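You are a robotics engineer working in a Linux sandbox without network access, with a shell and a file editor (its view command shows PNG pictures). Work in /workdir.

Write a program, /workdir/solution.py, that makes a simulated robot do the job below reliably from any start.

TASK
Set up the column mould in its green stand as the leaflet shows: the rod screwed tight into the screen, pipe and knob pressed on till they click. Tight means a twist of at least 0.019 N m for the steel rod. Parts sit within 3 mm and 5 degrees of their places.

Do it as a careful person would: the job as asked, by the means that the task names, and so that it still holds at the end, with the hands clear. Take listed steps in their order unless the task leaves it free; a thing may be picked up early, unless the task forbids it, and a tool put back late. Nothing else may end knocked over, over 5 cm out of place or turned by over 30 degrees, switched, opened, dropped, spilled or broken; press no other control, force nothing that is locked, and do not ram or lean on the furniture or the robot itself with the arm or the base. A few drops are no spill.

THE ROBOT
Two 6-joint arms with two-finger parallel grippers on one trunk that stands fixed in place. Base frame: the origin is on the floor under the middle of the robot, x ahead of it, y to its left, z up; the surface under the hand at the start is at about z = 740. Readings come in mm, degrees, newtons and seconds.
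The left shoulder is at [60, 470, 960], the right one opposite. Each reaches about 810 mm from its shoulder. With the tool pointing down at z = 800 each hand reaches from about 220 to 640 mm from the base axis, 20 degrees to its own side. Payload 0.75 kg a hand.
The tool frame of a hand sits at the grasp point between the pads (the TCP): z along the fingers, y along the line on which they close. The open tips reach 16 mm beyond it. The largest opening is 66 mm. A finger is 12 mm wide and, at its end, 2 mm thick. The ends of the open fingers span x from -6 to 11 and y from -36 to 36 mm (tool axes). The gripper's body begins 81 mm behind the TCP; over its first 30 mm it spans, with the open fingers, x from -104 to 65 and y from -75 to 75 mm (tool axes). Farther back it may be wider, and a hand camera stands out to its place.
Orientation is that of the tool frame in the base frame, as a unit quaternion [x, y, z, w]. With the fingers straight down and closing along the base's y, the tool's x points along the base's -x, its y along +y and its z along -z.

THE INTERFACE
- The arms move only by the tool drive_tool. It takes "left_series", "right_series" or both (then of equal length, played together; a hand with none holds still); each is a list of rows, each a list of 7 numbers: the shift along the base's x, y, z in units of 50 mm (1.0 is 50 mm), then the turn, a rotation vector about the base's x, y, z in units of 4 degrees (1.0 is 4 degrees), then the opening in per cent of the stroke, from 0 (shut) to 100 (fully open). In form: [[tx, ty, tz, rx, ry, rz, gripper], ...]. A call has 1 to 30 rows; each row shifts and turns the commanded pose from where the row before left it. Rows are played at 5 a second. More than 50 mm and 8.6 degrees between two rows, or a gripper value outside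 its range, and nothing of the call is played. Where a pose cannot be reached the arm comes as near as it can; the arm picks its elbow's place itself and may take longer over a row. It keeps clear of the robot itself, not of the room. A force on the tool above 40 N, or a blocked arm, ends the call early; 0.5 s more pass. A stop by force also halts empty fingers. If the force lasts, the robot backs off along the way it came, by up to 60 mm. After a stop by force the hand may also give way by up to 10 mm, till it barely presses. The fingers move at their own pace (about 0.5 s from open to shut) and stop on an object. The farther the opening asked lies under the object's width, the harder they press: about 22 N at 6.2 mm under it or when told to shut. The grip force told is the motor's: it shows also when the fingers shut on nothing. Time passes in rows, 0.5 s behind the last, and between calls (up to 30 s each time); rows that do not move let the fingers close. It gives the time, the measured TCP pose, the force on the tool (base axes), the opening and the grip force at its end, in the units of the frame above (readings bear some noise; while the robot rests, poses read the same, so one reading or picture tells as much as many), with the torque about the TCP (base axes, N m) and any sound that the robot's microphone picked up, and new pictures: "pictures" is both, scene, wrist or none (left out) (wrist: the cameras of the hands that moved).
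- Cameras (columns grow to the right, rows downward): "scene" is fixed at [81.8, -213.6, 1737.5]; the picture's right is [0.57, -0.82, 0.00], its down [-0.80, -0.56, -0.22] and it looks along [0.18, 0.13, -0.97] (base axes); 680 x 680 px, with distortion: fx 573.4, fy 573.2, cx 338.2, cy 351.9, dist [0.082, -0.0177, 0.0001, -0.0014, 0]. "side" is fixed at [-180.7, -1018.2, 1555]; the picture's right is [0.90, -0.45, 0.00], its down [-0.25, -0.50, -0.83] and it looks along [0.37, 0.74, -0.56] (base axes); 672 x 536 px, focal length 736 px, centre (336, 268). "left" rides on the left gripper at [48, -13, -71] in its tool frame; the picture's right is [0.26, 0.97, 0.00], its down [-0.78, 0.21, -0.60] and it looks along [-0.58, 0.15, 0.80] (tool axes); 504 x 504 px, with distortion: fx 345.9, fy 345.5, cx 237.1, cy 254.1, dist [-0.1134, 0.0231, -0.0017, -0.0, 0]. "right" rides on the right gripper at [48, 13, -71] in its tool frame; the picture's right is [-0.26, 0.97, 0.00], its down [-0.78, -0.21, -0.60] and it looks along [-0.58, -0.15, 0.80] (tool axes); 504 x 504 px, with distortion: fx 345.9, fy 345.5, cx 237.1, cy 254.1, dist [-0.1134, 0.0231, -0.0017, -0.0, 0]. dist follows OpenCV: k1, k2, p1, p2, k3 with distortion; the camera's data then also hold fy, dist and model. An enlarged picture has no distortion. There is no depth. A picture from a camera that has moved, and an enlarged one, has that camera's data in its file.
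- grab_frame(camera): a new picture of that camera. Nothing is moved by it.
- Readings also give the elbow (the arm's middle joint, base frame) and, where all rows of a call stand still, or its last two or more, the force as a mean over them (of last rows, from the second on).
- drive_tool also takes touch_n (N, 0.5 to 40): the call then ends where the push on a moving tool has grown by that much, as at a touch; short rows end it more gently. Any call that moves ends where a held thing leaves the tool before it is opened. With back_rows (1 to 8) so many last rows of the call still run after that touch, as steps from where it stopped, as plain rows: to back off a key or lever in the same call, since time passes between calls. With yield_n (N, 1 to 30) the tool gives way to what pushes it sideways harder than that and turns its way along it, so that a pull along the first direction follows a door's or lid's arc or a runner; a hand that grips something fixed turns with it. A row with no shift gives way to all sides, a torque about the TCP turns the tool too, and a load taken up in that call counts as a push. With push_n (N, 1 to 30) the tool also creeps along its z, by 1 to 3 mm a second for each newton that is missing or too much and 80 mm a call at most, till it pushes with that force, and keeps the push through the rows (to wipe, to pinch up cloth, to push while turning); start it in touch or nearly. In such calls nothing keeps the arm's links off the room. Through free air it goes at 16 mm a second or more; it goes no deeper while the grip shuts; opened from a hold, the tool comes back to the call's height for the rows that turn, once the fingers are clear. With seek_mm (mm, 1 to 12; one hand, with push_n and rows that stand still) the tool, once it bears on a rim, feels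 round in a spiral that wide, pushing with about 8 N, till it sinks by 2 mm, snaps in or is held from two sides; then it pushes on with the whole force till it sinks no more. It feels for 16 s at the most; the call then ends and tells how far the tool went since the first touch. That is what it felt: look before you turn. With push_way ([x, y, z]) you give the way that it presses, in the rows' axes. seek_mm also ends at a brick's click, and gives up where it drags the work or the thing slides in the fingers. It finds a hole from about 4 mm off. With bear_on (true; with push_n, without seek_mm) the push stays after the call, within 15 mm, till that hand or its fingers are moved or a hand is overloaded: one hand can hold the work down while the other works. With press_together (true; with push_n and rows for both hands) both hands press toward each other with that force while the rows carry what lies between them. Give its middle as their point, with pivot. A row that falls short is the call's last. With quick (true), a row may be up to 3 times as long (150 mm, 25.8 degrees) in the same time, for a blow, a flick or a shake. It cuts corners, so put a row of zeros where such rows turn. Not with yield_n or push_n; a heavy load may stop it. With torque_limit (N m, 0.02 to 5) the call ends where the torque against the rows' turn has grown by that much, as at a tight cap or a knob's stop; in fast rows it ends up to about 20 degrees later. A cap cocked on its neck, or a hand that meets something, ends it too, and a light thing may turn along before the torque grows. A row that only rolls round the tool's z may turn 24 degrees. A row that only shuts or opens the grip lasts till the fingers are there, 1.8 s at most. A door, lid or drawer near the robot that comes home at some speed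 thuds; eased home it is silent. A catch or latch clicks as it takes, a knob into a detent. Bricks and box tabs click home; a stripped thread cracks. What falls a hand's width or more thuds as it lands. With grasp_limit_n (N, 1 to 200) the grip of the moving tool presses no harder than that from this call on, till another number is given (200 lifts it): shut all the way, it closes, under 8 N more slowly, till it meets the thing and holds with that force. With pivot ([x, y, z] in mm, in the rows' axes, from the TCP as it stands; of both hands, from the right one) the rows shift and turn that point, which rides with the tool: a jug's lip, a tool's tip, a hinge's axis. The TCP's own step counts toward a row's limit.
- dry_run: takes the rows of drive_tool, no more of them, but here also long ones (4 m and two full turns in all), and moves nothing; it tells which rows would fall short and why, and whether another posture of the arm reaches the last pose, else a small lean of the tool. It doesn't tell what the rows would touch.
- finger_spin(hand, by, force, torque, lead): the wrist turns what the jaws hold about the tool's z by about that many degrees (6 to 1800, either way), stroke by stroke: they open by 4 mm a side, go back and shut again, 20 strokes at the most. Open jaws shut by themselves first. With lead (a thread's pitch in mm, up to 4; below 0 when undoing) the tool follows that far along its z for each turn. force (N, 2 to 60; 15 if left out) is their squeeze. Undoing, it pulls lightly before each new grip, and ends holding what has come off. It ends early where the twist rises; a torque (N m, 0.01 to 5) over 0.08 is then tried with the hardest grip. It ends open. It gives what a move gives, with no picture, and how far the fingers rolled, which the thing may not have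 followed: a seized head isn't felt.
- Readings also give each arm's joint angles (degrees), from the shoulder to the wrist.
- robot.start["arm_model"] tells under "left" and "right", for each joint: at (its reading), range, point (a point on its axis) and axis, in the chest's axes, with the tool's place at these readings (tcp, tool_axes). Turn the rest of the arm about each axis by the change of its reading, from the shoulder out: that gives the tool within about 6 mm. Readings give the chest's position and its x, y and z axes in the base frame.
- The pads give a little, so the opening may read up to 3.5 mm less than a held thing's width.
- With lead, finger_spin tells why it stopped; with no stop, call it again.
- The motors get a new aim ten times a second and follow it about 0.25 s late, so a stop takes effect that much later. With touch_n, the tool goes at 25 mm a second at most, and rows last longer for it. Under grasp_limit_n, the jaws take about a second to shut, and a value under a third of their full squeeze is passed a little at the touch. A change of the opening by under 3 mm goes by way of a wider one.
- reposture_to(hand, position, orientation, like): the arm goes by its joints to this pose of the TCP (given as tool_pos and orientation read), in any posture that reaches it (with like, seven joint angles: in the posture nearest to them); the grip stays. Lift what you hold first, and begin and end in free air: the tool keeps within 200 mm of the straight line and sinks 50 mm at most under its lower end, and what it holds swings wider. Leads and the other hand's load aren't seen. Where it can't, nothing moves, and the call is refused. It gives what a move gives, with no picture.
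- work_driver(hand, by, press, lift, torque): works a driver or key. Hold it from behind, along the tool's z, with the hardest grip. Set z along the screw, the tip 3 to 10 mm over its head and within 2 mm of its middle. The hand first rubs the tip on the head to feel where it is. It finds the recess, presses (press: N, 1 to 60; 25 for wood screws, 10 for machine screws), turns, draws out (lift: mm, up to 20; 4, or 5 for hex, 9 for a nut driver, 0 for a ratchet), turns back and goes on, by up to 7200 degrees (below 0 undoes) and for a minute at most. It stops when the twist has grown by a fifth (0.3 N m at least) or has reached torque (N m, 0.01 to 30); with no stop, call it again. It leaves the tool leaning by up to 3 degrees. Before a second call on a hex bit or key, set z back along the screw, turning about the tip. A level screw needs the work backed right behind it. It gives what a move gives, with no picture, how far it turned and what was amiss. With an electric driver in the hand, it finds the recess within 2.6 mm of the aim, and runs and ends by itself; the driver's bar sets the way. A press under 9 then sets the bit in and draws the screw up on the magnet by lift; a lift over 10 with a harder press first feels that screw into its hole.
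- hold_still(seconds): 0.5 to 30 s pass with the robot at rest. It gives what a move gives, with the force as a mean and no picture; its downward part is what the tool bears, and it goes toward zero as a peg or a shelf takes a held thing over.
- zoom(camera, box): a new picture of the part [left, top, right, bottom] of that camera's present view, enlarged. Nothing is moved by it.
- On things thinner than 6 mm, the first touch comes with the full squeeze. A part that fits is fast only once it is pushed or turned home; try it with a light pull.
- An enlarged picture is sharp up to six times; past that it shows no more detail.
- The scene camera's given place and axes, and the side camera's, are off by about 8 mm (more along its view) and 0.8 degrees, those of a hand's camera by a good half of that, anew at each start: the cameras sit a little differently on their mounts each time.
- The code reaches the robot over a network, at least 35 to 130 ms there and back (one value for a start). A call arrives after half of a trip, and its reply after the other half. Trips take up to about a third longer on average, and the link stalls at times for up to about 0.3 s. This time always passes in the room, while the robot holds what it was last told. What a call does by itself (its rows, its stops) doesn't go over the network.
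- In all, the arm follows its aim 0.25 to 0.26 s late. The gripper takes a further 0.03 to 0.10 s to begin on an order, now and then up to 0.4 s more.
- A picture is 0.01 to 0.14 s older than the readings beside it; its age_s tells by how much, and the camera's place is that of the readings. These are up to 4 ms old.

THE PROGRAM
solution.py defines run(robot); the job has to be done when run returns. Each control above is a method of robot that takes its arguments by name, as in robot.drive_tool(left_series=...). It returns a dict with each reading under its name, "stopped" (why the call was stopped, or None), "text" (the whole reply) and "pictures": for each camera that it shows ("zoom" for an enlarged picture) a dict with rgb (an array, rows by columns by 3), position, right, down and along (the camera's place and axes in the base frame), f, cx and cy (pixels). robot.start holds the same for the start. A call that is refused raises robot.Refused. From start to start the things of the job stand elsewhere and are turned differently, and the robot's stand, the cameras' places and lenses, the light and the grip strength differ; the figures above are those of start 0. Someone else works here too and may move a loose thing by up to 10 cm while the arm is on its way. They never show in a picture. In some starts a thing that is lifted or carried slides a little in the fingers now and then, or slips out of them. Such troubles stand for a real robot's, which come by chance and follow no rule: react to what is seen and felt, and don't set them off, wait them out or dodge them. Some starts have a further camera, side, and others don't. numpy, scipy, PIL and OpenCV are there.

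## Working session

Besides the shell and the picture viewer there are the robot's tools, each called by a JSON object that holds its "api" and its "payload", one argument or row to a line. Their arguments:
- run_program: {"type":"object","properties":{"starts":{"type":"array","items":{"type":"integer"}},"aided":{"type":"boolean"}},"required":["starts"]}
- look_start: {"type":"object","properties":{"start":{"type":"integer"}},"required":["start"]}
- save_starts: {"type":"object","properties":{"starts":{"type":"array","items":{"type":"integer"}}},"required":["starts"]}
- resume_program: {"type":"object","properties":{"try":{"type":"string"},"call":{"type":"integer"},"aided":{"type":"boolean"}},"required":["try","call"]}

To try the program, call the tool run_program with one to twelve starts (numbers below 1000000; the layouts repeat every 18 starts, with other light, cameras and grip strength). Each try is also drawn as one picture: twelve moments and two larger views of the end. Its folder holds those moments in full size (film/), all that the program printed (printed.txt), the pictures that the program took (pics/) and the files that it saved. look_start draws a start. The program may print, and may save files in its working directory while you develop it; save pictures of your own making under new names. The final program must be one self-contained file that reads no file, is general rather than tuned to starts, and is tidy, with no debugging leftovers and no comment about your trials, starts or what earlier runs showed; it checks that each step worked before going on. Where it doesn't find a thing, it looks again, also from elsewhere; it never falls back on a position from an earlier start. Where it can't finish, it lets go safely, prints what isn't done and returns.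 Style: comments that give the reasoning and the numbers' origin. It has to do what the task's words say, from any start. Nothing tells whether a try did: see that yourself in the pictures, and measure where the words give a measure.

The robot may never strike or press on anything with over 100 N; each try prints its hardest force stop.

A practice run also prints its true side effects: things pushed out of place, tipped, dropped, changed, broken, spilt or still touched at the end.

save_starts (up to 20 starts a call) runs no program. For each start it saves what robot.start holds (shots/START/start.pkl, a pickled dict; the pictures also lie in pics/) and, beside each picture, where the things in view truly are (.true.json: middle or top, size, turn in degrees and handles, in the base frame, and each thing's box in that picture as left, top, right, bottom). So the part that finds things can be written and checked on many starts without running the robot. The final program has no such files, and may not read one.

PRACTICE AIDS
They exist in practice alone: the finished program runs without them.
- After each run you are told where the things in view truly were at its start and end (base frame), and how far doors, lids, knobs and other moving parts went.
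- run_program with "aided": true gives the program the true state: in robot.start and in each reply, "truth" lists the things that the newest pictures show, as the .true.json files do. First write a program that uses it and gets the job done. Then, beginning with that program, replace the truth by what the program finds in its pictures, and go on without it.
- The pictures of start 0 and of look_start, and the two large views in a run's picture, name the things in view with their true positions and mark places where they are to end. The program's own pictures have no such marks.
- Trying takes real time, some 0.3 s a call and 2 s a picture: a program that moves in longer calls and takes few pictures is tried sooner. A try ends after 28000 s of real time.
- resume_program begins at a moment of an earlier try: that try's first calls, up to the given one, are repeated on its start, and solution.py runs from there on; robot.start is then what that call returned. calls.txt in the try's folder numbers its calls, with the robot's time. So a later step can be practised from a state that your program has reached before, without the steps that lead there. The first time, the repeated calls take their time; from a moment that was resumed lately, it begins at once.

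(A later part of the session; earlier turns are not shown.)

```bash
cd /workdir && cat src/a_head.py src/c_arm.py
```

```text
"""Sets up the column mould in its stand, in the order of the leaflet."""
import re
from dataclasses import dataclass
from itertools import product

import cv2
import numpy as np
from scipy.spatial.transform import Rotation

TABLE = 740.0
UP = np.array([0.0, 0.0, 1.0])

# Every part is a solid of revolution. These are the half sections as (radius, height over the
# foot) in mm, counter-clockwise, measured on enlarged pictures of the kit.
SECTIONS = {
    "stand": [[(0, 0), (69.3, 0), (70, 0.7), (70, 6.8), (69.4, 8), (68, 9.1), (40, 15), (36, 23.6),
               (35.2, 24), (31.5, 24), (30, 22.5), (30, 14), (0, 14)]],
    "cup": [[(0, 0), (28.3, 0), (29.3, 1), (29.3, 26), (27.5, 26), (26.3, 24.8), (26.3, 4), (0, 4)]],
    "screen": [[(0, 0), (22.25, 0), (22.25, 4), (7.9, 4), (7.9, 22), (3.4, 22), (3.4, 8), (0, 8)]],
    "rod": [[(0, 0), (2.1, 0), (3, 1.5), (3, 5), (4, 5), (4, 173.9), (2.9, 175), (0, 175)]],
    "pipe": [[(23, 0), (25, 0), (26, 1), (26, 109), (25, 110), (23, 110)]],
    "guide": [[(27.5, 0), (29.3, 0), (29.3, 19.9), (29, 20.6), (28.2, 20.9), (20.9, 20.9), (19.9, 19.9),
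               (19.9, 10), (26.3, 10), (26.3, 1.2)],
              [(5.9, 10), (8.5, 10), (8.5, 12.9), (4.75, 12.9), (4.75, 11.2)]],
    "collar": [[(16.5, 0), (19.6, 0), (19.6, 10), (29.5, 26.4), (29.5, 39.5), (26.9, 39.5), (26.9, 26.4),
                (16.5, 10)]],
    "knob": [[(0, 0), (11, 0), (11, 8), (14, 9), (14, 18.2), (13.5, 20.1), (12.1, 21.5), (10.2, 22), (0, 22)]],
    "holder": [[(4.55, 16), (18, 16), (16.2, 46.3), (15.6, 47.5), (14.5, 48), (4.55, 48)]],
}
SECTIONS = {name: [np.array(s, float) for s in loops] for name, loops in SECTIONS.items()}
# The leaflet's order, with the height of each part's foot in the finished mould.
SEATS = {"stand": 0, "cup": 14, "screen": 18, "rod": 35, "pipe": 18, "guide": 118, "collar": 131, "knob": 198}
ORDER = list(SEATS)
# The mould as far as it is built is a solid of revolution too. In finding it, cup, screen and rod
# only count as hiding other edges: their play would pass for a tilt.
STAGES = {"mould to " + last: [(name, loop + (0, SEATS[name])) for name in ORDER[:i + 1] for loop in SECTIONS[name]]
          for i, last in enumerate(ORDER)}
EDGED = SECTIONS | {stage: [loop for name, loop in loops if name not in ("cup", "screen", "rod")]
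                    for stage, loops in STAGES.items()}
SECTIONS |= {stage: [loop for _, loop in loops] for stage, loops in STAGES.items()}
RADIUS = {name: np.vstack(loops)[:, 0].max() for name, loops in SECTIONS.items()}
HEIGHT = {name: np.vstack(loops)[:, 1].max() for name, loops in SECTIONS.items()}


class Trouble(Exception):
    """A step did not work."""


# ---------------------------------------------------------------- geometry

def unit(v):
    v = np.asarray(v, float)
    return v / np.maximum(np.linalg.norm(v, axis=-1, keepdims=True), 1e-12)


def norm(v):
    return np.linalg.norm(v, axis=-1)


def turn(degrees):
    """Rotation matrix of a rotation vector."""
    return Rotation.from_rotvec(degrees, degrees=True).as_matrix()


def turn_of(matrix):
    return Rotation.from_matrix(matrix).as_rotvec(degrees=True)


def angle(a, b):
    return np.degrees(np.arctan2(norm(np.cross(a, b)), np.dot(a, b)))


def swing(a, b):
    """The least rotation that takes direction a to direction b."""
    return turn(unit(np.cross(a, b)) * angle(a, b))


def basis(axis):
    """Rows: two directions across the axis, then the axis."""
    u = unit(np.cross([0, 1, 0] if abs(axis[1]) < 0.9 else [1, 0, 0], axis))
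    return np.array([u, np.cross(axis, u), axis])


def heading(v):
    return np.degrees(np.arctan2(v[1], v[0]))


def level(degrees):
    return np.array([np.cos(np.radians(degrees)), np.sin(np.radians(degrees)), 0.0])


def downward(yaw, lean=0.0):
    """Tool axes with the fingers down, leaning so that they point toward the heading yaw."""
    return turn(UP * yaw) @ turn([0, -lean, 0]) @ np.diag([-1.0, 1.0, -1.0])


@dataclass(frozen=True, eq=False)
class Body:
    """A part with the middle of its foot and the direction of its axis."""
    name: str
    foot: np.ndarray
    axis: np.ndarray

    def at(self, height):
        return self.foot + height * self.axis

    def moved(self, shift, rotation=np.eye(3)):
        return Body(self.name, rotation @ self.foot + shift, rotation @ self.axis)

    def turned(self, degrees, point):
        rotation = turn(degrees)
        return self.moved(point - rotation @ point, rotation)

    def surface(self, margin=0.0):
        """Points on a cylinder round the part."""
        ring = np.array([level(a) for a in range(0, 360, 20)]) @ basis(self.axis) * (RADIUS[self.name] + margin)
        return np.vstack([ring + self.at(h) for h in np.linspace(0, HEIGHT[self.name], 4)])

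    def motions(self, points, height):
        """How points of the part move for a mm of each shift, and a degree of each tilt about that height."""
        axes = basis(self.axis)
        return [*axes, *(np.radians(np.cross(a, points - self.at(height))) for a in axes[:2])]

    def offset(self, point):
        """A point's vector from the axis, and its height over the foot."""
        height = (point - self.foot) @ self.axis
        return point - self.at(height), height

    def takes(self, body, below, aside, tilt):
        """Whether another body's foot is below that height, within so many mm and degrees of the axis."""
        off, height = self.offset(body.foot)
        return height < below and norm(off) < aside and angle(body.axis, self.axis) < tilt

    def seat(self, name):
        """A part as it is to sit in this mould."""
        return Body(name, self.at(SEATS[name]), self.axis)

# ---------------------------------------------------------------- the arms

# A hand camera's nominal place and axes in the right tool's frame (the left is its mirror image).
CAMERA_PLACE = np.array([48.05, 12.83, -70.83])
CAMERA_AXES = np.array([[-0.2562, 0.9666, 0.0004], [-0.7758, -0.2054, -0.5966], [-0.5766, -0.1531, 0.8026]])
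# The three straight edges that outline a finger in that camera: (x, distance outward from the pad, z).
FINGER_EDGES = np.array([[(8.40, 3.42, 14), (17.51, 21.83, -30)],
                         [(-0.5, 0, 16.42), (6.5, 0, 16.66)],
                         [(-2.74, 0.22, 14), (-21.96, 5.52, -40)]])
# A box round a finger, likewise: corners at the tip, then at the root.
FINGER_HULL = np.array([[(8, 0, 16.6), (8, 2.5, 16.6), (-2, 2.5, 16.6), (-2, 0, 16.6)],
                        [(23.7, 7.5, -60), (23.7, 34.4, -60), (-29, 34.4, -60), (-29, 7.5, -60)]])
# Balls (x, y, z, radius) round a finger, and round the rail, camera, camera housing and motor.
FINGER_BALLS = np.array([(3, 3, 8, 8), (2, 10, -20, 17), (0, 17, -55, 26.0)])
HAND_BALLS = np.array([(0, 50, -108, 30), (0, -50, -108, 30), (48, 13, -76, 20), (-76, 0, -108, 32),
                       (-35, 0, -112, 30), (0, 0, -112, 34), (0, 0, -150, 42.0)])
FINGERTIPS = np.array([3.0, 0.0, 16.6])
STROKE = 66.0
LINK, HAND = 303.0, 200.0  # upper arm or forearm, and wrist to TCP, from the arm model
JOINTS = [0, 1, 3, 4, 5, 6]  # the third of the seven readings is a dummy
SHOULDER = 1
# Measured by creeping each joint to and fro: how far (degrees) its aim must lead it before
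# friction gives way, and its motor's torque (N m) for each degree of lead.
PLAY = np.array([0.13, 1.0, 0.22, 0.1, 0.14, 0.12])
STIFFNESS = np.array([4.0, 2.3, 10.0, 1.2, 2.8, 0.6])
# What may be added (mm) to a small step's command to make up for friction.
ALLOWANCES = np.random.default_rng(0).normal(size=(20000, 3)) * np.linspace(0, 1, 20000)[:, None] * [3, 3, 5]


class Arm:
    """One arm with its camera.

    The hand truly lies some millimetres and degrees from where it is read. So whatever it works on
    is measured with its own camera, and its tilt is corrected by things that stand upright.
    """

    def __init__(self, robot, side, sounds):
        self.robot, self.side, self.sounds = robot, side, sounds
        start = robot.start
        model, chest = start["arm_model"][side], np.array(start["chest position"])
        self.zero = np.array(model["at"])[JOINTS]
        self.pivots = np.array(model["point"])[JOINTS] + chest
        self.hinges = unit(np.array(model["axis"])[JOINTS])
        self.zero_pos = np.array(model["tcp"]) + chest
        self.zero_rot = Rotation.from_matrix(np.transpose(model["tool_axes"])).as_matrix()
        self.shoulder = self.pivots[SHOULDER]
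        self.skew = np.eye(3)  # turns the tool's axes as read into the true ones
        self.read(start)
        self.aim = self.q      # the commanded pose, as joint angles
        self.load = None       # the held part, in the tool frame
        self.grip = STROKE
        self.sign = 1 if side == "right" else -1
        mirror = np.diag([1, self.sign, 1])
        self.camera_place = mirror @ CAMERA_PLACE
        self.camera_axes = np.diag([self.sign, 1, 1]) @ Rotation.from_matrix(CAMERA_AXES).as_matrix() @ mirror

    def call(self, control, **arguments):
        reply = getattr(self.robot, control)(**arguments)
        self.sounds.extend(re.findall("snap|pop", "".join(re.findall("heard.*", reply["text"]))))
        return reply

    def read(self, reply):
        self.reply = reply
        self.pos = np.array(reply[self.side + "_tool_pos"], float)
        self.rot = self.skew @ Rotation.from_quat(reply[self.side + "_orientation"]).as_matrix()
        self.width = reply[self.side + "_width"]
        self.q = self.solve(self.pos, self.rot, np.array(reply[self.side + "_joint angles"])[JOINTS])
        # The force reading stands for the first three motors' torques (as if it acted at the wrist),
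        # the torque reading for the last three. That tells how far each motor's aim leads its joint.
        jacobian = self.jacobian([0, 0, -HAND])
        self.lead = -np.r_[reply[self.side + "_ft_force"] @ np.degrees(jacobian[:3, :3]) / 1000,
                           reply[self.side + "_torque"] @ self.skew.T @ jacobian[3:, 3:]] / STIFFNESS

    def sag(self):
        """How far each joint hangs off its aim without that showing as a force."""
        return self.toward(*self.forward(self.aim - self.lead)[:2], self.q, damping=0.01)

    def forward(self, q):
        """Tool position, axes and Jacobian (mm and degrees for each degree) at joint angles q."""
        rot, shift, hinges, pivots = np.eye(3), np.zeros(3), [], []
        for hinge, pivot, step in zip(self.hinges, self.pivots, turn(self.hinges * (q - self.zero)[:, None])):
            hinges.append(rot @ hinge)
            pivots.append(rot @ pivot + shift)
            shift = shift + rot @ (pivot - step @ pivot)
            rot = rot @ step
        pos = rot @ self.zero_pos + shift
        jacobian = np.c_[np.radians(np.cross(hinges, pos - np.array(pivots))), hinges @ self.skew.T].T
        return pos, self.skew @ rot @ self.zero_rot, jacobian

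    def jacobian(self, point):
        """The present Jacobian of a point that rides with the tool."""
        jacobian = self.forward(self.q)[2]
        jacobian[:3] += np.radians(np.cross(jacobian[3:].T, self.rot @ point)).T
        return jacobian

    def push(self):
        """The least force (N) with which the tool presses down: the shoulder's, less its friction."""
        return 1000 * (STIFFNESS * (self.lead - PLAY))[SHOULDER] / norm((self.pos - self.shoulder)[:2])

    def toward(self, pos, rot, q, damping=0.001):
        """The joints' step from q toward a pose. The damping keeps it small where the wrist is straight."""
        p, r, jacobian = self.forward(q)
        error = np.r_[pos - p, turn_of(rot @ r.T)]
        return np.linalg.solve(jacobian.T @ jacobian + damping * np.eye(6), jacobian.T @ error)

    def solve(self, pos, rot, q):
        for _ in range(30):
            step = self.toward(pos, rot, q)
            if np.abs(step).max() < 0.0005:
                break
            q = q + step * min(1, 15 / np.abs(step).max())
        return q

    def drive(self, aims, most_turn=8.4):
        """Plays a list of joint aims as rows; a leap is split so as to keep within a row's limits."""
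        rows = []
        pos, rot, _ = self.forward(self.aim)
        for aim in aims:
            p, r, _ = self.forward(aim)
            shift, spin = p - pos, self.skew.T @ turn_of(r @ rot.T)
            count = int(max(norm(shift) / 48, norm(spin) / most_turn)) + 1
            row = [*(shift / 50 / count), *(spin / 4 / count), np.clip(100 * self.grip / STROKE, 0, 100)]
            rows += [[float(v) for v in row]] * count
            pos, rot = p, r
        self.aim = aims[-1]
        for i in range(0, len(rows), 30):
            self.read(self.call("drive_tool", **{self.side + "_series": rows[i:i + 30]}))
            if self.reply["stopped"]:
                self.aim = self.q
                raise Trouble(self.reply["stopped"])
        if "out of reach" in self.reply["text"]:  # the commanded pose then stays where the arm got to
            self.aim = self.q

    def unwind(self):
        """Takes the present pose anew if the forearm has rolled over on the way past a straight wrist."""
        if abs(self.q[3]) > 90:
            like = [*self.reply[self.side + "_joint angles"][:4], 0, 90, 0]
            self.read(self.call("reposture_to", hand=self.side, position=self.reply[self.side + "_tool_pos"],
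                                orientation=self.reply[self.side + "_orientation"], like=like))
            self.aim = self.q

    def follow(self, poses, pace=25.0):
        """Goes straight from pose to pose at pace mm a row, each joint's aim leading it by its play."""
        q, lead, sag, aims = self.q, self.lead, self.sag(), []
        for (start, start_rot), (pos, rot) in zip([(self.pos, self.rot)] + poses, poses):
            shift, spin = pos - start, turn_of(rot @ start_rot.T)
            count = int(max(norm(shift) / pace, norm(spin) / 7)) + 1
            for share in np.arange(1, count + 1) / count:
                last, q = q, self.solve(start + share * shift, turn(share * spin) @ start_rot, q)
                lead = np.clip(lead + 4 * PLAY * (q - last), -PLAY, PLAY)
                aims.append(q + sag + lead)
        self.drive(aims + aims[-1:])

    def move(self, pos, rot=None, pace=25.0):
        self.follow([(pos, self.rot if rot is None else rot)], pace)

    def links(self, pos, rot):
        """Where elbow and wrist are at a tool pose."""
        wrist = pos - HAND * rot[:, 2]
        way, span = unit(wrist - self.shoulder), norm(wrist - self.shoulder)
        rise = np.sqrt(max(LINK ** 2 - span ** 2 / 4, 0))
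        return (self.shoulder + wrist) / 2 + rise * unit(UP - way * way[2]), wrist

    def strain(self, pos, rot):
        """0 for an easy pose, 1 for an awkward one.

        It soars toward a straight elbow or wrist, toward the robot's own deck, and toward the
        shoulder's stop, which keeps the upper arm 9 degrees above level.
        """
        elbow, wrist = self.links(pos, rot)
        span, forearm = norm(wrist - self.shoulder), unit(wrist - elbow)
        bend = np.degrees(np.arcsin(-rot[:, 2] @ unit(UP - forearm * forearm[2])))
        beyond = np.maximum([span - 580, (200 - pos[0]) / 10, 5 * (angle(elbow - self.shoulder, UP) - 77)], 0)
        return max(span - 470, 0) ** 2 / 80 ** 2 + max(25 - bend, 0) ** 3 / 10 ** 3 + beyond.sum()

    def balls(self, pos, rot, width):
        """Balls (x, y, z, radius) that cover hand, forearm and load at a tool pose."""
        fingers = FINGER_BALLS + [0, width / 2, 0, 0]
        balls = [HAND_BALLS * [1, self.sign, 1, 1], fingers, fingers * [1, -1, 1, 1]]
        if self.load:
            radius, height = RADIUS[self.load.name], HEIGHT[self.load.name]
            balls += [[*self.load.at(h), radius] for h in np.arange(min(radius, height) * 0.7, height, 20)]
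        balls = np.vstack(balls)
        balls[:, :3] = balls[:, :3] @ rot.T + pos
        return np.vstack([balls, np.c_[np.linspace(*self.links(pos, rot), 7), np.full(7, 45)]])

    def nudge(self, point, shift):
        """Shifts a point that rides with the tool a little, by the command that friction spoils least.

        The commanded axes stay as they are: they would follow late, and by jumps of half a degree.
        """
        lead = np.clip(1.3 * self.lead, -PLAY, PLAY)  # a joint comes to rest a little within its play
        lead = lead + (shift + ALLOWANCES) @ np.linalg.inv(self.jacobian(np.zeros(3)))[:, :3].T
        error = (lead - np.clip(lead, -PLAY, PLAY)) @ self.jacobian(point)[:3].T - shift
        shift = shift + ALLOWANCES[np.argmin((error ** 2 + (0.2 * ALLOWANCES) ** 2) @ [1, 1, 0.25])]
        pos, rot, _ = self.forward(self.aim)
        self.drive([self.solve(p, rot, self.aim) for p in np.linspace(pos, pos + shift, 2 + int(norm(shift) / 6))[1:]])

    def pressing(self, point, force):
        """The lead of the joints' aims that presses a point of the tool down with a force (N)."""
        return np.r_[-force * np.degrees(self.jacobian(point)[2, :3]) / 1000 / STIFFNESS[:3], 0, 0, 0]

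    def bear(self, point, force, shift=0.0):
        """Presses harder by that force (N); a shift takes back what the soft joints have let it drift."""
        step = self.pressing(point, force) + self.solve(self.pos + shift, self.rot, self.q) - self.q
        self.drive([self.aim + step / 2, self.aim + step])

    def relax(self):
        """Stops pressing and pulling."""
        self.move(self.pos)

    def feed(self, point, line, height, force=3.0, step=3.0):
        """Lowers a point of the tool along a body's axis; gives its last height over that body's foot.

        It ends at the height asked, at a click, or pressing with that force (N). It goes down by
        step (mm) at a time, and by less while it is off the axis by over a third of that.
        """
        snaps, lag = self.sounds.count("snap"), 0.0
        miss, now = line.offset(self.pos + self.rot @ point)
        for _ in range(60):
            stalled = lag > 2.5
            if now < height + 0.5 or self.sounds.count("snap") > snaps or self.push() > force + (0 if stalled else 3):
                break
            if stalled:  # take up the play, then press harder by stages: 1.5 N is 2 mm in free air
                ahead = 0
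                self.bear(point, max(-self.push(), min(0.5 * self.push(), force - self.push())) + 1.5, -0.6 * miss)
            else:
                ahead = min(step * np.clip((step / 3 / (norm(miss) + 1e-6)) ** 2, 0.2, 1), now - height)
                self.nudge(point, -ahead * line.axis - 0.9 * max(norm(miss) - 0.3, 0) * unit(miss))
            last, (miss, now) = now, line.offset(self.pos + self.rot @ point)
            lag = np.clip(lag + 0.7 * ahead - max(last - now, 0), 0, 4)
        return now

    def screw(self, held, line, degrees, force):
        """Rolls a body (tool frame) clockwise about another's axis, pressing down. Gives the mean twist (N m)."""
        twists = []
        for _ in range(int(degrees / 39)):
            body = self.from_tool(held)
            foot = body.foot - 0.5 * line.offset(body.foot)[0]
            rot = turn(-39 * line.axis) @ turn(0.25 * turn_of(swing(body.axis, line.axis))) @ self.rot
            step = self.solve(foot - rot @ held.foot, rot, self.q) - self.q
            step += self.pressing(held.foot, 0.6 * (force - self.push()))
            self.drive(list(self.aim + np.linspace(0, step, 6)[1:]))
            twists.append(self.reply[self.side + "_torque"][2])
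        return np.mean(twists)

    def stir(self, shift, radius):
        """Goes on by a shift, and round that place in a widening spiral."""
        path = [shift * min(i / 2, 1) + level(60 * i) * radius * min(i / 7, 1) for i in range(1, 15)] + [shift]
        self.follow([(self.pos + p, self.rot) for p in path], pace=2)

    def roll_to(self, degrees):
        """Turns the last joint alone, which may go by 24 degrees a row."""
        aims = np.linspace(self.aim, np.r_[self.aim[:5], degrees], 2 + int(abs(degrees - self.aim[5]) / 20))
        self.drive([*aims[1:], aims[-1]], most_turn=24)

    def true_roll(self):
        """Makes the tool roll without wobble.

        The commanded pose is never told, and the record of it is a degree or so askew. In the tool's
        frame that error stays the same all the way round, while the sag averages out.
        """
        for way in (1, -1):
            errors = []
            for degrees in (-135, -45, 45, 135):
                self.roll_to(way * degrees)
                pos, rot, _ = self.forward(self.aim)
                errors.append(turn_of(rot.T @ self.rot))
            self.aim = self.solve(pos, rot @ turn(np.mean(errors, 0)), self.aim)

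    def set_grip(self, width):
        self.grip = width
        self.drive([self.aim] * 3)

    def to_tool(self, body):
        return body.moved(-self.rot.T @ self.pos, self.rot.T)

    def from_tool(self, body):
        return body.moved(self.pos, self.rot)

    def lean(self):
        """How far (degrees) the hand leans when its load is upright."""
        return np.degrees(np.arctan2(-self.load.axis[0], -self.load.axis[2]))

    def depth(self):
        """How far (mm) the fingertips reach down past the top of the load."""
        return HEIGHT[self.load.name] - self.load.offset(FINGERTIPS)[1]

    def holding(self, line, height, rot):
        """The pose, near the axes rot, at which the load stands at a height on a body's axis."""
        rot = swing(rot @ self.load.axis, line.axis) @ rot
        return line.at(height) - rot @ self.load.foot, rot

    def poise(self, line, height):
        """Brings the load there from above, which leaves the joints' friction as a feed needs it."""
        for rise in (10, 0):
            self.move(*self.holding(line, height + rise, self.rot), pace=12)

    def level_by(self, body):
        """Corrects the tool's tilt by a part that stands upright; gives that part anew."""
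        seen, fix = self.to_tool(body), swing(body.axis, UP)
        if norm(turn_of(fix @ self.skew)) < 8:  # a hand is off by up to 6 degrees; beyond, the part leans
            self.skew, self.rot = fix @ self.skew, fix @ self.rot
        return self.from_tool(seen)

    def view(self, picture, pose=None):
        """A hand picture with its calibrated place at a tool pose, blind where the fingers are."""
        view, (pos, rot) = View(picture), pose or (self.pos, self.rot)
        view.pos, view.axes = pos + rot @ self.camera_place, self.camera_axes @ rot.T
        for side in (1, -1):
            slices = (np.linspace(*FINGER_HULL, 8) + [0, self.width / 2, 0]) * [1, side, 1]
            pixels = np.clip(view.project(slices @ rot.T + pos), -2e4, 2e4).astype(np.int32)
            for i in range(7):
                cv2.fillConvexPoly(view.blind, cv2.convexHull(pixels[i:i + 2].reshape(-1, 2)), 1)
        view.blind = cv2.dilate(view.blind, np.ones((2 * int(view.f[0] / 85) + 1,) * 2, np.uint8))
        return view

    def look(self):
        self.picture = self.call("grab_frame", camera=self.side)["pictures"][self.side]
        return self.view(self.picture)

    def look_closely(self, *bodies):
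        """An enlarged picture that frames these parts."""
        wide = self.view(self.picture)
        points = np.vstack([b.surface(margin=6) for b in bodies])
        pixels = np.clip(wide.project(points), 0, wide.size)
        half = np.clip(np.ptp(pixels, axis=0).max() / 2, wide.size[0] / 12, wide.size[0] / 2)
        middle = np.clip((pixels.min(0) + pixels.max(0)) / 2, half, wide.size - half)
        box = [int(v) for v in (*(middle - half), *(middle + half))]
        return self.view(self.call("zoom", camera=self.side, box=box)["pictures"]["zoom"])

    def calibrate(self):
        """Finds how the camera sits on its mount from the outlines of the open fingers."""
        view = self.look()
        view.pos, view.axes, view.blind[:] = self.camera_place, self.camera_axes, 0
        lines = [(edge + [0, self.width / 2, 0]) * [1, side, 1] for edge in FINGER_EDGES for side in (1, -1)]
        points = np.vstack([np.linspace(a, b, 20) for a, b in lines])
        tangents = np.repeat([unit(b - a) for a, b in lines], 20, 0)
        seen = view.shows(view.project(points))
        view.pos = view.pos - view.likely_shifts(points[seen], tangents[seen], 11, 16, count=1)[0]
        twist = np.zeros(3)
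        for reach in (10, 6, 3, 2, 2):
            seen = view.shows(view.project(points))
            motions = [*np.eye(3), *(np.radians(np.cross(a, points - view.pos)) for a in np.eye(3))]
            step, match = edge_step(view, points, tangents, seen, motions, reach,
                                    np.repeat([0.02, 0.7], 3), np.r_[0, 0, 0, -twist])
            twist += step[3:]
            view.pos, view.axes = view.pos - step[:3], view.axes @ turn(step[3:])
        if np.mean(match[seen] > 0.15) < 0.75:
            return False
        self.camera_place, self.camera_axes = view.pos, view.axes
        return True
```

```bash
cd /workdir && cat src/e_work.py
```

```text
# ---------------------------------------------------------------- handling

PINCH = np.array([3.0, 0.0, 11.0])       # where the pads bear, in the tool frame
OVERVIEW = np.array([-22.0, 0.0, 90.0])  # likewise a point that the camera sees with room all round
FAR_VIEW = np.array([-87.0, 0.0, 240.0])  # and one that is far enough to leave the other hand room
# For each part: the height over its foot at which it is pinched, and its width there.
GRIPS = {"stand": (22.5, 8), "cup": (18, 58.6), "screen": (15, 14), "rod": (120, 8), "pipe": (95, 52),
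         "guide": (11, 58.6), "collar": (32, 59), "knob": (14, 28)}
# How far the hand may lean: beyond 50 degrees its camera meets the table. At the mould the camera
# must also see where the part goes, and with the pipe the palm must pass by the rod.
ANY_LEAN = (0, 50)
LEANS = {"stand": ANY_LEAN, "cup": ANY_LEAN, "screen": (0, 30), "rod": (0, 15), "pipe": (30, 45),
         "guide": (0, 25), "collar": (0, 45), "knob": (0, 45)}
# The robot's own deck as a huge cylinder (x, y, radius, top): its front edge is at x = 175.
DECK = (175 - 1e5, 0, 1e5, 835)
LEAST_DEPTH = 6    # of a grip (mm) that is fit for carrying
DETOUR = 12        # the cost, like those of strain and crowding, of first standing a part elsewhere
GOOD_MATCH = 0.62  # least share of a fitted outline that must lie on edges


def opening(name):
    return min(STROKE, GRIPS[name][1] + 16)


def measure(view, guess, others=(), **freedom):
    body, share = fit(view, guess, others, **freedom)
    if share < GOOD_MATCH:
        raise Trouble(f"the {guess.name} is not seen where it should be")
    return body


def refine(view, guess, others=(), **freedom):
    """A part as a picture shows it, or as it was known if too little of it shows."""
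    body, share = fit(view, guess, others, **freedom)
    return guess if share < GOOD_MATCH else body


class Bench:
    """Both arms, and a rough map of what stands on the table."""

    def __init__(self, robot):
        self.sounds = []         # each snap of a fit that takes, and each pop of one that lets go
        self.arms = Arm(robot, "left", self.sounds), Arm(robot, "right", self.sounds)
        self.things = {}
        self.built = ["stand"]
        self.bias = np.zeros(3)  # what the scene camera's places are off by
        self.room = None
        self.failures = 0        # of the present step
        self.shunned = []        # the hands' axes at those failures

    # ---- the map

    def park(self, bearing=0):
        """Takes both hands to the sides, from where they hide nothing from the scene camera."""
        for arm in self.arms:
            pos = arm.shoulder + 260 * level(arm.sign * bearing) + 80 * UP
            if norm(arm.pos - pos) > 30:
                self.travel(arm, pos, downward(arm.sign * bearing))
                arm.unwind()

    def survey(self, wanted):
        """Renews the map. If the wanted thing does not show, the hands move and look too."""
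        wanted = "holder" if wanted == "rod" else wanted
        taken = self.built[1:] + [arm.load.name for arm in self.arms if arm.load]
        names = [name for name in ["holder", *ORDER] if name not in ["rod", *taken]]
        for bearing in (0, 45, -30):
            self.park(bearing)
            scene = Colours(View(self.arms[0].call("grab_frame", camera="scene")["pictures"]["scene"]), MIDDLE)
            seen = {name: body for name in names if (body := scene.find(name, AREA))}
            self.things |= {name: body.moved(self.bias) for name, body in seen.items()}
            self.room = scene.room(seen.values())
            for arm in self.arms:
                vacant = AREA[self.gaps(AREA, but=wanted) > 0]
                if wanted not in seen and (body := Colours(arm.look(), MIDDLE).find(wanted, vacant)):
                    self.things[wanted] = seen[wanted] = body
            if "holder" in seen and "rod" not in taken:
                self.things["rod"] = Body("rod", self.things["holder"].at(16), UP)
            if wanted in seen:
                return
        raise Trouble(f"the {wanted} is not to be found")

    def gaps(self, places, but=None):
        """How far (mm) it is from places on the table to the nearest thing."""
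        return np.min([np.full(places.shape[:-1], np.inf),
                       *(norm(places - b.foot) - FOOTPRINT[b.name][1] for b in self.things.values() if b.name != but)], 0)

    def mould(self):
        return Body("mould to " + self.built[-1], self.things["stand"].foot, UP)

    def obstacles(self, place=None, name=None):
        """Upright cylinders (x, y, radius, top), but for those at a place or of a name."""
        bodies = [*self.things.values(), *(self.mould().seat(part) for part in self.built[1:])]
        steps = {"stand": [(70, 12), (40, 24)], "holder": [(64, 16), (18, 48)]}
        return np.array([DECK] + [
            (*body.foot[:2], radius, body.foot[2] + height)
            for body in bodies if body.name != name and (place is None or norm((body.foot - place)[:2]) > 25)
            for radius, height in steps.get(body.name, [(RADIUS[body.name], HEIGHT[body.name])])])

    # ---- moving about

    def crowding(self, arm, pos, rot, width, obstacles):
        """0 where a pose leaves 35 mm of room, 1 at about 20 mm (the map's error), then soaring."""
        balls = arm.balls(pos, rot, width)[:, None]
        aside = norm(balls[..., :2] - obstacles[:, :2]) - obstacles[:, 2]
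        gap = np.hypot(np.maximum(aside, 0), np.maximum(balls[..., 2] - obstacles[:, 3], 0)) - balls[..., 3]
        return (max(35 - gap.min(), 0) / 15) ** 4

    def rise(self, body):
        """How far a part must be lifted to be well clear of what it stands in or on."""
        tops = [top for x, y, _, top in self.obstacles(name=body.name) if norm(body.foot[:2] - (x, y)) <= 25]
        return max([TABLE, *tops]) + 28 - body.foot[2]

    def stance(self, arm, body, lean):
        """The cost and tool axes of the best yaw for pinching a part and rising with it."""
        radial, rise, options = heading(body.foot - arm.shoulder), self.rise(body), []
        obstacles = self.obstacles(body.foot, body.name)
        liked = 45 * (body.name == "rod")  # with the rod the hand must have room to turn
        for yaw in range(-105, 106, 15):
            rot = downward(radial + yaw, lean)
            pos = body.at(GRIPS[body.name][0]) - rot @ PINCH
            cost = arm.strain(pos, rot) + 0.5 * arm.strain(pos + UP * rise, rot)
            cost += ((yaw - liked) / (50 if liked else 120)) ** 2 + (lean / 40) ** 2
            cost += sum(1.5 * np.exp(-(norm(turn_of(rot @ bad.T)) / 25) ** 2) for bad in self.shunned)
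            cost += self.crowding(arm, pos, rot, opening(body.name), obstacles)
            cost += self.crowding(arm, body.at(HEIGHT[body.name]) - rot @ OVERVIEW, rot, STROKE, obstacles)
            options.append((cost, rot))
        return min(options, key=lambda option: option[0])

    def plan(self, start, goal=None):
        """The cost, arm and first tool axes of the best way to carry a part to a goal, or just to take it."""
        options, (least, most) = [], LEANS[start.name] if goal else ANY_LEAN
        for arm in self.arms:
            for lean in range(least, most + 1, 5):
                cost, rot = self.stance(arm, start, lean)
                options.append((cost + (self.stance(arm, goal, lean)[0] if goal else cost), arm, rot))
        return min(options, key=lambda option: option[0])

    def travel(self, arm, pos, rot):
        """Goes to a pose in free air by the lowest and shortest way that is clear."""
        def yaw(p, r):
            radial = heading(p - arm.shoulder)
            return radial + (heading(r[:, 1]) - 90 - radial + 180) % 360 - 180

        spin = UP * (yaw(pos, rot) - yaw(arm.pos, arm.rot))
        rest = turn_of(turn(-spin) @ rot @ arm.rot.T)
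        shares = np.linspace(0, 1, 3 + int(max(norm(pos - arm.pos) / 30, norm(spin) / 20)))
        rots = [turn(s * spin) @ turn(s * rest) @ arm.rot for s in shares]
        side, obstacles, options = unit(np.cross(UP, pos - arm.pos)), self.obstacles(), []
        for top in min(pos[2], arm.pos[2]) + np.arange(0, 330, 40):
            for bulge in (0, 70, -70, 140, -140):
                path = []
                for s, r in zip(shares, rots):
                    p = arm.pos + s * (pos - arm.pos) + side * bulge * np.sin(np.pi * s)
                    p[2] = max(p[2], top)
                    wrist = p - HAND * r[:, 2] - arm.shoulder
                    p[:2] -= unit(wrist[:2]) * max(norm(wrist[:2]) - np.sqrt(max(590 ** 2 - wrist[2] ** 2, 0)), 0)
                    path.append((p, r))
                points = np.array([arm.pos, *(p for p, _ in path), pos])
                cost = norm(np.diff(points, axis=0)).sum() / 300
                cost += sum(self.crowding(arm, p, r, arm.width, obstacles) + 0.1 * arm.strain(p, r) for p, r in path)
                options.append((cost, path))
        path = min(options, key=lambda option: option[0])[1]
        # The arm's sag changes with its reach, and is read anew after each leg.
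        for end in range((len(path) - 1) % 6 + 1, len(path) + 1, 6):
            arm.follow(path[max(end - 6, 0):end], pace=32)
        arm.move(pos, rot)

    def viewpoint(self, arm, pos, rot, body):
        """The place near pos from which the camera best sees a body, 20 mm off or not, past fingers and load."""
        best, least, obstacles = pos, np.inf, self.obstacles(body.foot)
        for aside in (0, 50, -50, 100, -100):
            for back in (0, 25, -25, 50, -50, 85, 120):
                p = pos + back * unit(np.cross(UP, rot[:, 1])) + aside * rot[:, 1]
                cost = norm(p - pos) / 30 + self.crowding(arm, p, rot, arm.width, obstacles) + 0.3 * arm.strain(p, rot)
                if cost < least:
                    view, load = arm.view(arm.picture, (p, rot)), arm.load.moved(p, rot)
                    cost += np.mean([doubt(view, body.moved(20 * level(a)), [load]) for a in (0, 90, 180, 270)])
                if cost < least:
                    best, least = p, cost
        return best

    # ---- looking with a hand

    def sight(self, arm, view, name, others=()):
        """Finds a thing anew round its place on the map, as someone may have moved it by 10 cm."""
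        place = self.things[name].foot
        near = grid(place - 130, place + 130, 4)
        known = self.mould() if name == "stand" else self.things[name]
        best, least = None, GOOD_MATCH
        for guess in [known, *(known.moved(body.foot - place) for body, _ in Colours(view, near).spot(name, near))]:
            body, share = fit(view, guess, others, slack=20, height=15)
            if share > least:
                best, least = body, share
            if share > 0.9:
                break
        if not best:
            raise Trouble(f"the {name} is not seen near its place")
        best = arm.level_by(refine(arm.look_closely(best), best, others, slack=3, tilt=2))
        self.things[name] = Body(name, np.r_[best.foot[:2], TABLE], UP)
        return best

    def overlook(self, arm, body, rot):
        """Takes the open hand to where it has a part in full view."""
        arm.grip = STROKE
        self.travel(arm, body.at(HEIGHT[body.name]) - rot @ OVERVIEW, rot)

    def check_load(self, arm, view=None, others=()):
        """Measures how the load lies in the fingers: it may have slid, or swung about the pinch. Gives it."""
        held, best, least = arm.from_tool(arm.load), None, GOOD_MATCH
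        if arm.width < GRIPS[held.name][1] - 6:
            raise Trouble(f"the {held.name} slipped out of the fingers")
        view = view or arm.look_closely(held)
        for degrees, slide in product((0, 12, -12), np.arange(0, np.clip(arm.depth() + 2, 1, 35), 10)):
            guess = held.moved(-slide * held.axis).turned(degrees * arm.rot[:, 1], arm.pos + arm.rot @ PINCH)
            body, share = fit(view, guess, others, slack=6)
            if share > least:
                best, least = body, share + 0.1  # a less likely guess must match clearly better
            if least > 0.97:
                break
        if not best:
            raise Trouble(f"the {held.name} is not seen in the fingers")
        arm.load = arm.to_tool(best)
        return best

    # ---- taking and leaving

    def pinch(self, arm, body, jaws=PINCH):
        """Feeds the open fingers down round a part, and shuts them."""
        height, width = GRIPS[body.name]
        if arm.feed(jaws, body, height, step=5) > height + 4:
            raise Trouble(f"the fingers met something above the {body.name}")
        for _ in range(3):
            miss = body.offset(arm.pos + arm.rot @ jaws)[0]
            if norm(miss) > 1.3:
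                arm.nudge(jaws, -0.8 * miss)
        arm.set_grip(0)
        if abs(arm.width + 1.5 - width) > 4.5:  # the pads give by up to 3.5 mm
            raise Trouble(f"the fingers missed the {body.name}")

    def grasp(self, arm, body, rot, others=(), jaws=PINCH):
        """Comes down on a part that has been sighted, looks again and pinches it. Gives it as last seen."""
        arm.grip = opening(body.name)
        arm.move(body.at(HEIGHT[body.name] + 30) - rot @ jaws, rot, pace=15)
        body = measure(arm.look_closely(body), body, others, slack=8)
        rot = swing(UP, body.axis) @ rot
        arm.move(body.at(HEIGHT[body.name] + 15) - rot @ jaws, rot, pace=8)
        self.pinch(arm, body, jaws)
        return body

    def regrip(self, arm, body, others):
        """Pinches a part that stands between the open fingers or just under them. Gives it as seen."""
        body = measure(arm.look_closely(body), body, others, slack=6, height=3, tilt=1.5)
        arm.move(body.at(GRIPS[body.name][0] + 1) - arm.rot @ PINCH, pace=8)
        self.pinch(arm, body)
        return body

    def pick(self, arm, name, rot):
        self.overlook(arm, self.things[name], rot)
        if name == "rod":
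            others = [self.sight(arm, arm.look(), "holder")]
            body = measure(arm.view(arm.picture), Body(name, others[0].at(16), UP), others, slack=8, height=5)
        else:
            others, body = [], self.sight(arm, arm.look(), name)
        arm.load = arm.to_tool(self.grasp(arm, body, rot, others))
        del self.things[name]
        arm.move(arm.pos + UP * (50 if name == "rod" else 25), pace=8)
        self.check_load(arm)
        if arm.depth() < LEAST_DEPTH:
            raise Trouble(f"the {name} slid down to the fingertips")

    def release(self, arm, gap=18):
        arm.load = None
        arm.set_grip(min(STROKE, arm.width + gap))

    def above(self, arm, base):
        """The pose at which the load hangs well clear over the mould or the holder."""
        seat = base.seat(arm.load.name)
        return arm.holding(seat, self.rise(seat), self.stance(arm, seat, arm.lean())[1])

    def carry_over(self, arm, name):
        """Brings the load over the stand or the holder, and gives that as the hand sees it."""
        base = self.mould() if name == "stand" else self.things[name]
        pos, rot = self.above(arm, base)
        self.travel(arm, self.viewpoint(arm, pos, rot, base), rot)
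        view = arm.look()
        return self.sight(arm, view, name, [self.check_load(arm, view)])

    def free_place(self, arm, name, dislike):
        """Where a hand can best stand a part, so that it can be brought to the mould from there."""
        places, room = (AREA + self.bias)[::6, ::6].reshape(-1, 3), self.room[::6, ::6].ravel()
        costs = (np.maximum(RADIUS[name] + 45 - room, 0) / 10) ** 2 + norm(places - arm.pos) / 200
        costs += (np.maximum(RADIUS[name] + 120 - self.gaps(places), 0) / 55) ** 4 + dislike(places)
        costs += (np.maximum(norm((places - arm.shoulder)[:, :2]) - 450 - 3 * arm.lean(), 0) / 60) ** 2
        seat = self.mould().seat(name)
        best, least, ideal = None, np.inf, self.plan(seat, seat)[0] / 2
        for cost, place in sorted(zip(costs, places), key=lambda option: option[0]):
            spot = Body(name, place, UP)
            if cost < least:
                cost += self.stance(arm, spot, arm.lean())[0]
            if cost < least:
                cost += min(self.plan(spot, seat)[0] - ideal, DETOUR)
            if cost < least:
                best, least = spot, cost
        return best

    def put_down(self, arm, dislike=lambda places: 0):
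        """Stands the load on a free place, or the rod in its holder."""
        name = arm.load.name
        if name == "rod":
            spot = Body(name, self.carry_over(arm, "holder").at(16), UP)
            arm.poise(spot, 45)
            arm.feed(arm.load.foot, spot, 20)
            arm.stir(UP * -10, 2.5)  # the shoulder above the thread catches on the hole's edge
        else:
            spot = self.free_place(arm, name, dislike)
            self.travel(arm, *arm.holding(spot, 30, self.stance(arm, spot, arm.lean())[1]))
            self.check_load(arm)
            arm.poise(spot, 18)
        if arm.feed(arm.load.foot, spot, -30, force=1, step=6) > 20:
            raise Trouble(f"the {name} could not be put down")
        self.release(arm)
        self.things[name] = spot
        arm.move(arm.pos + UP * (HEIGHT[name] - GRIPS[name][0] + 35), pace=10)
```

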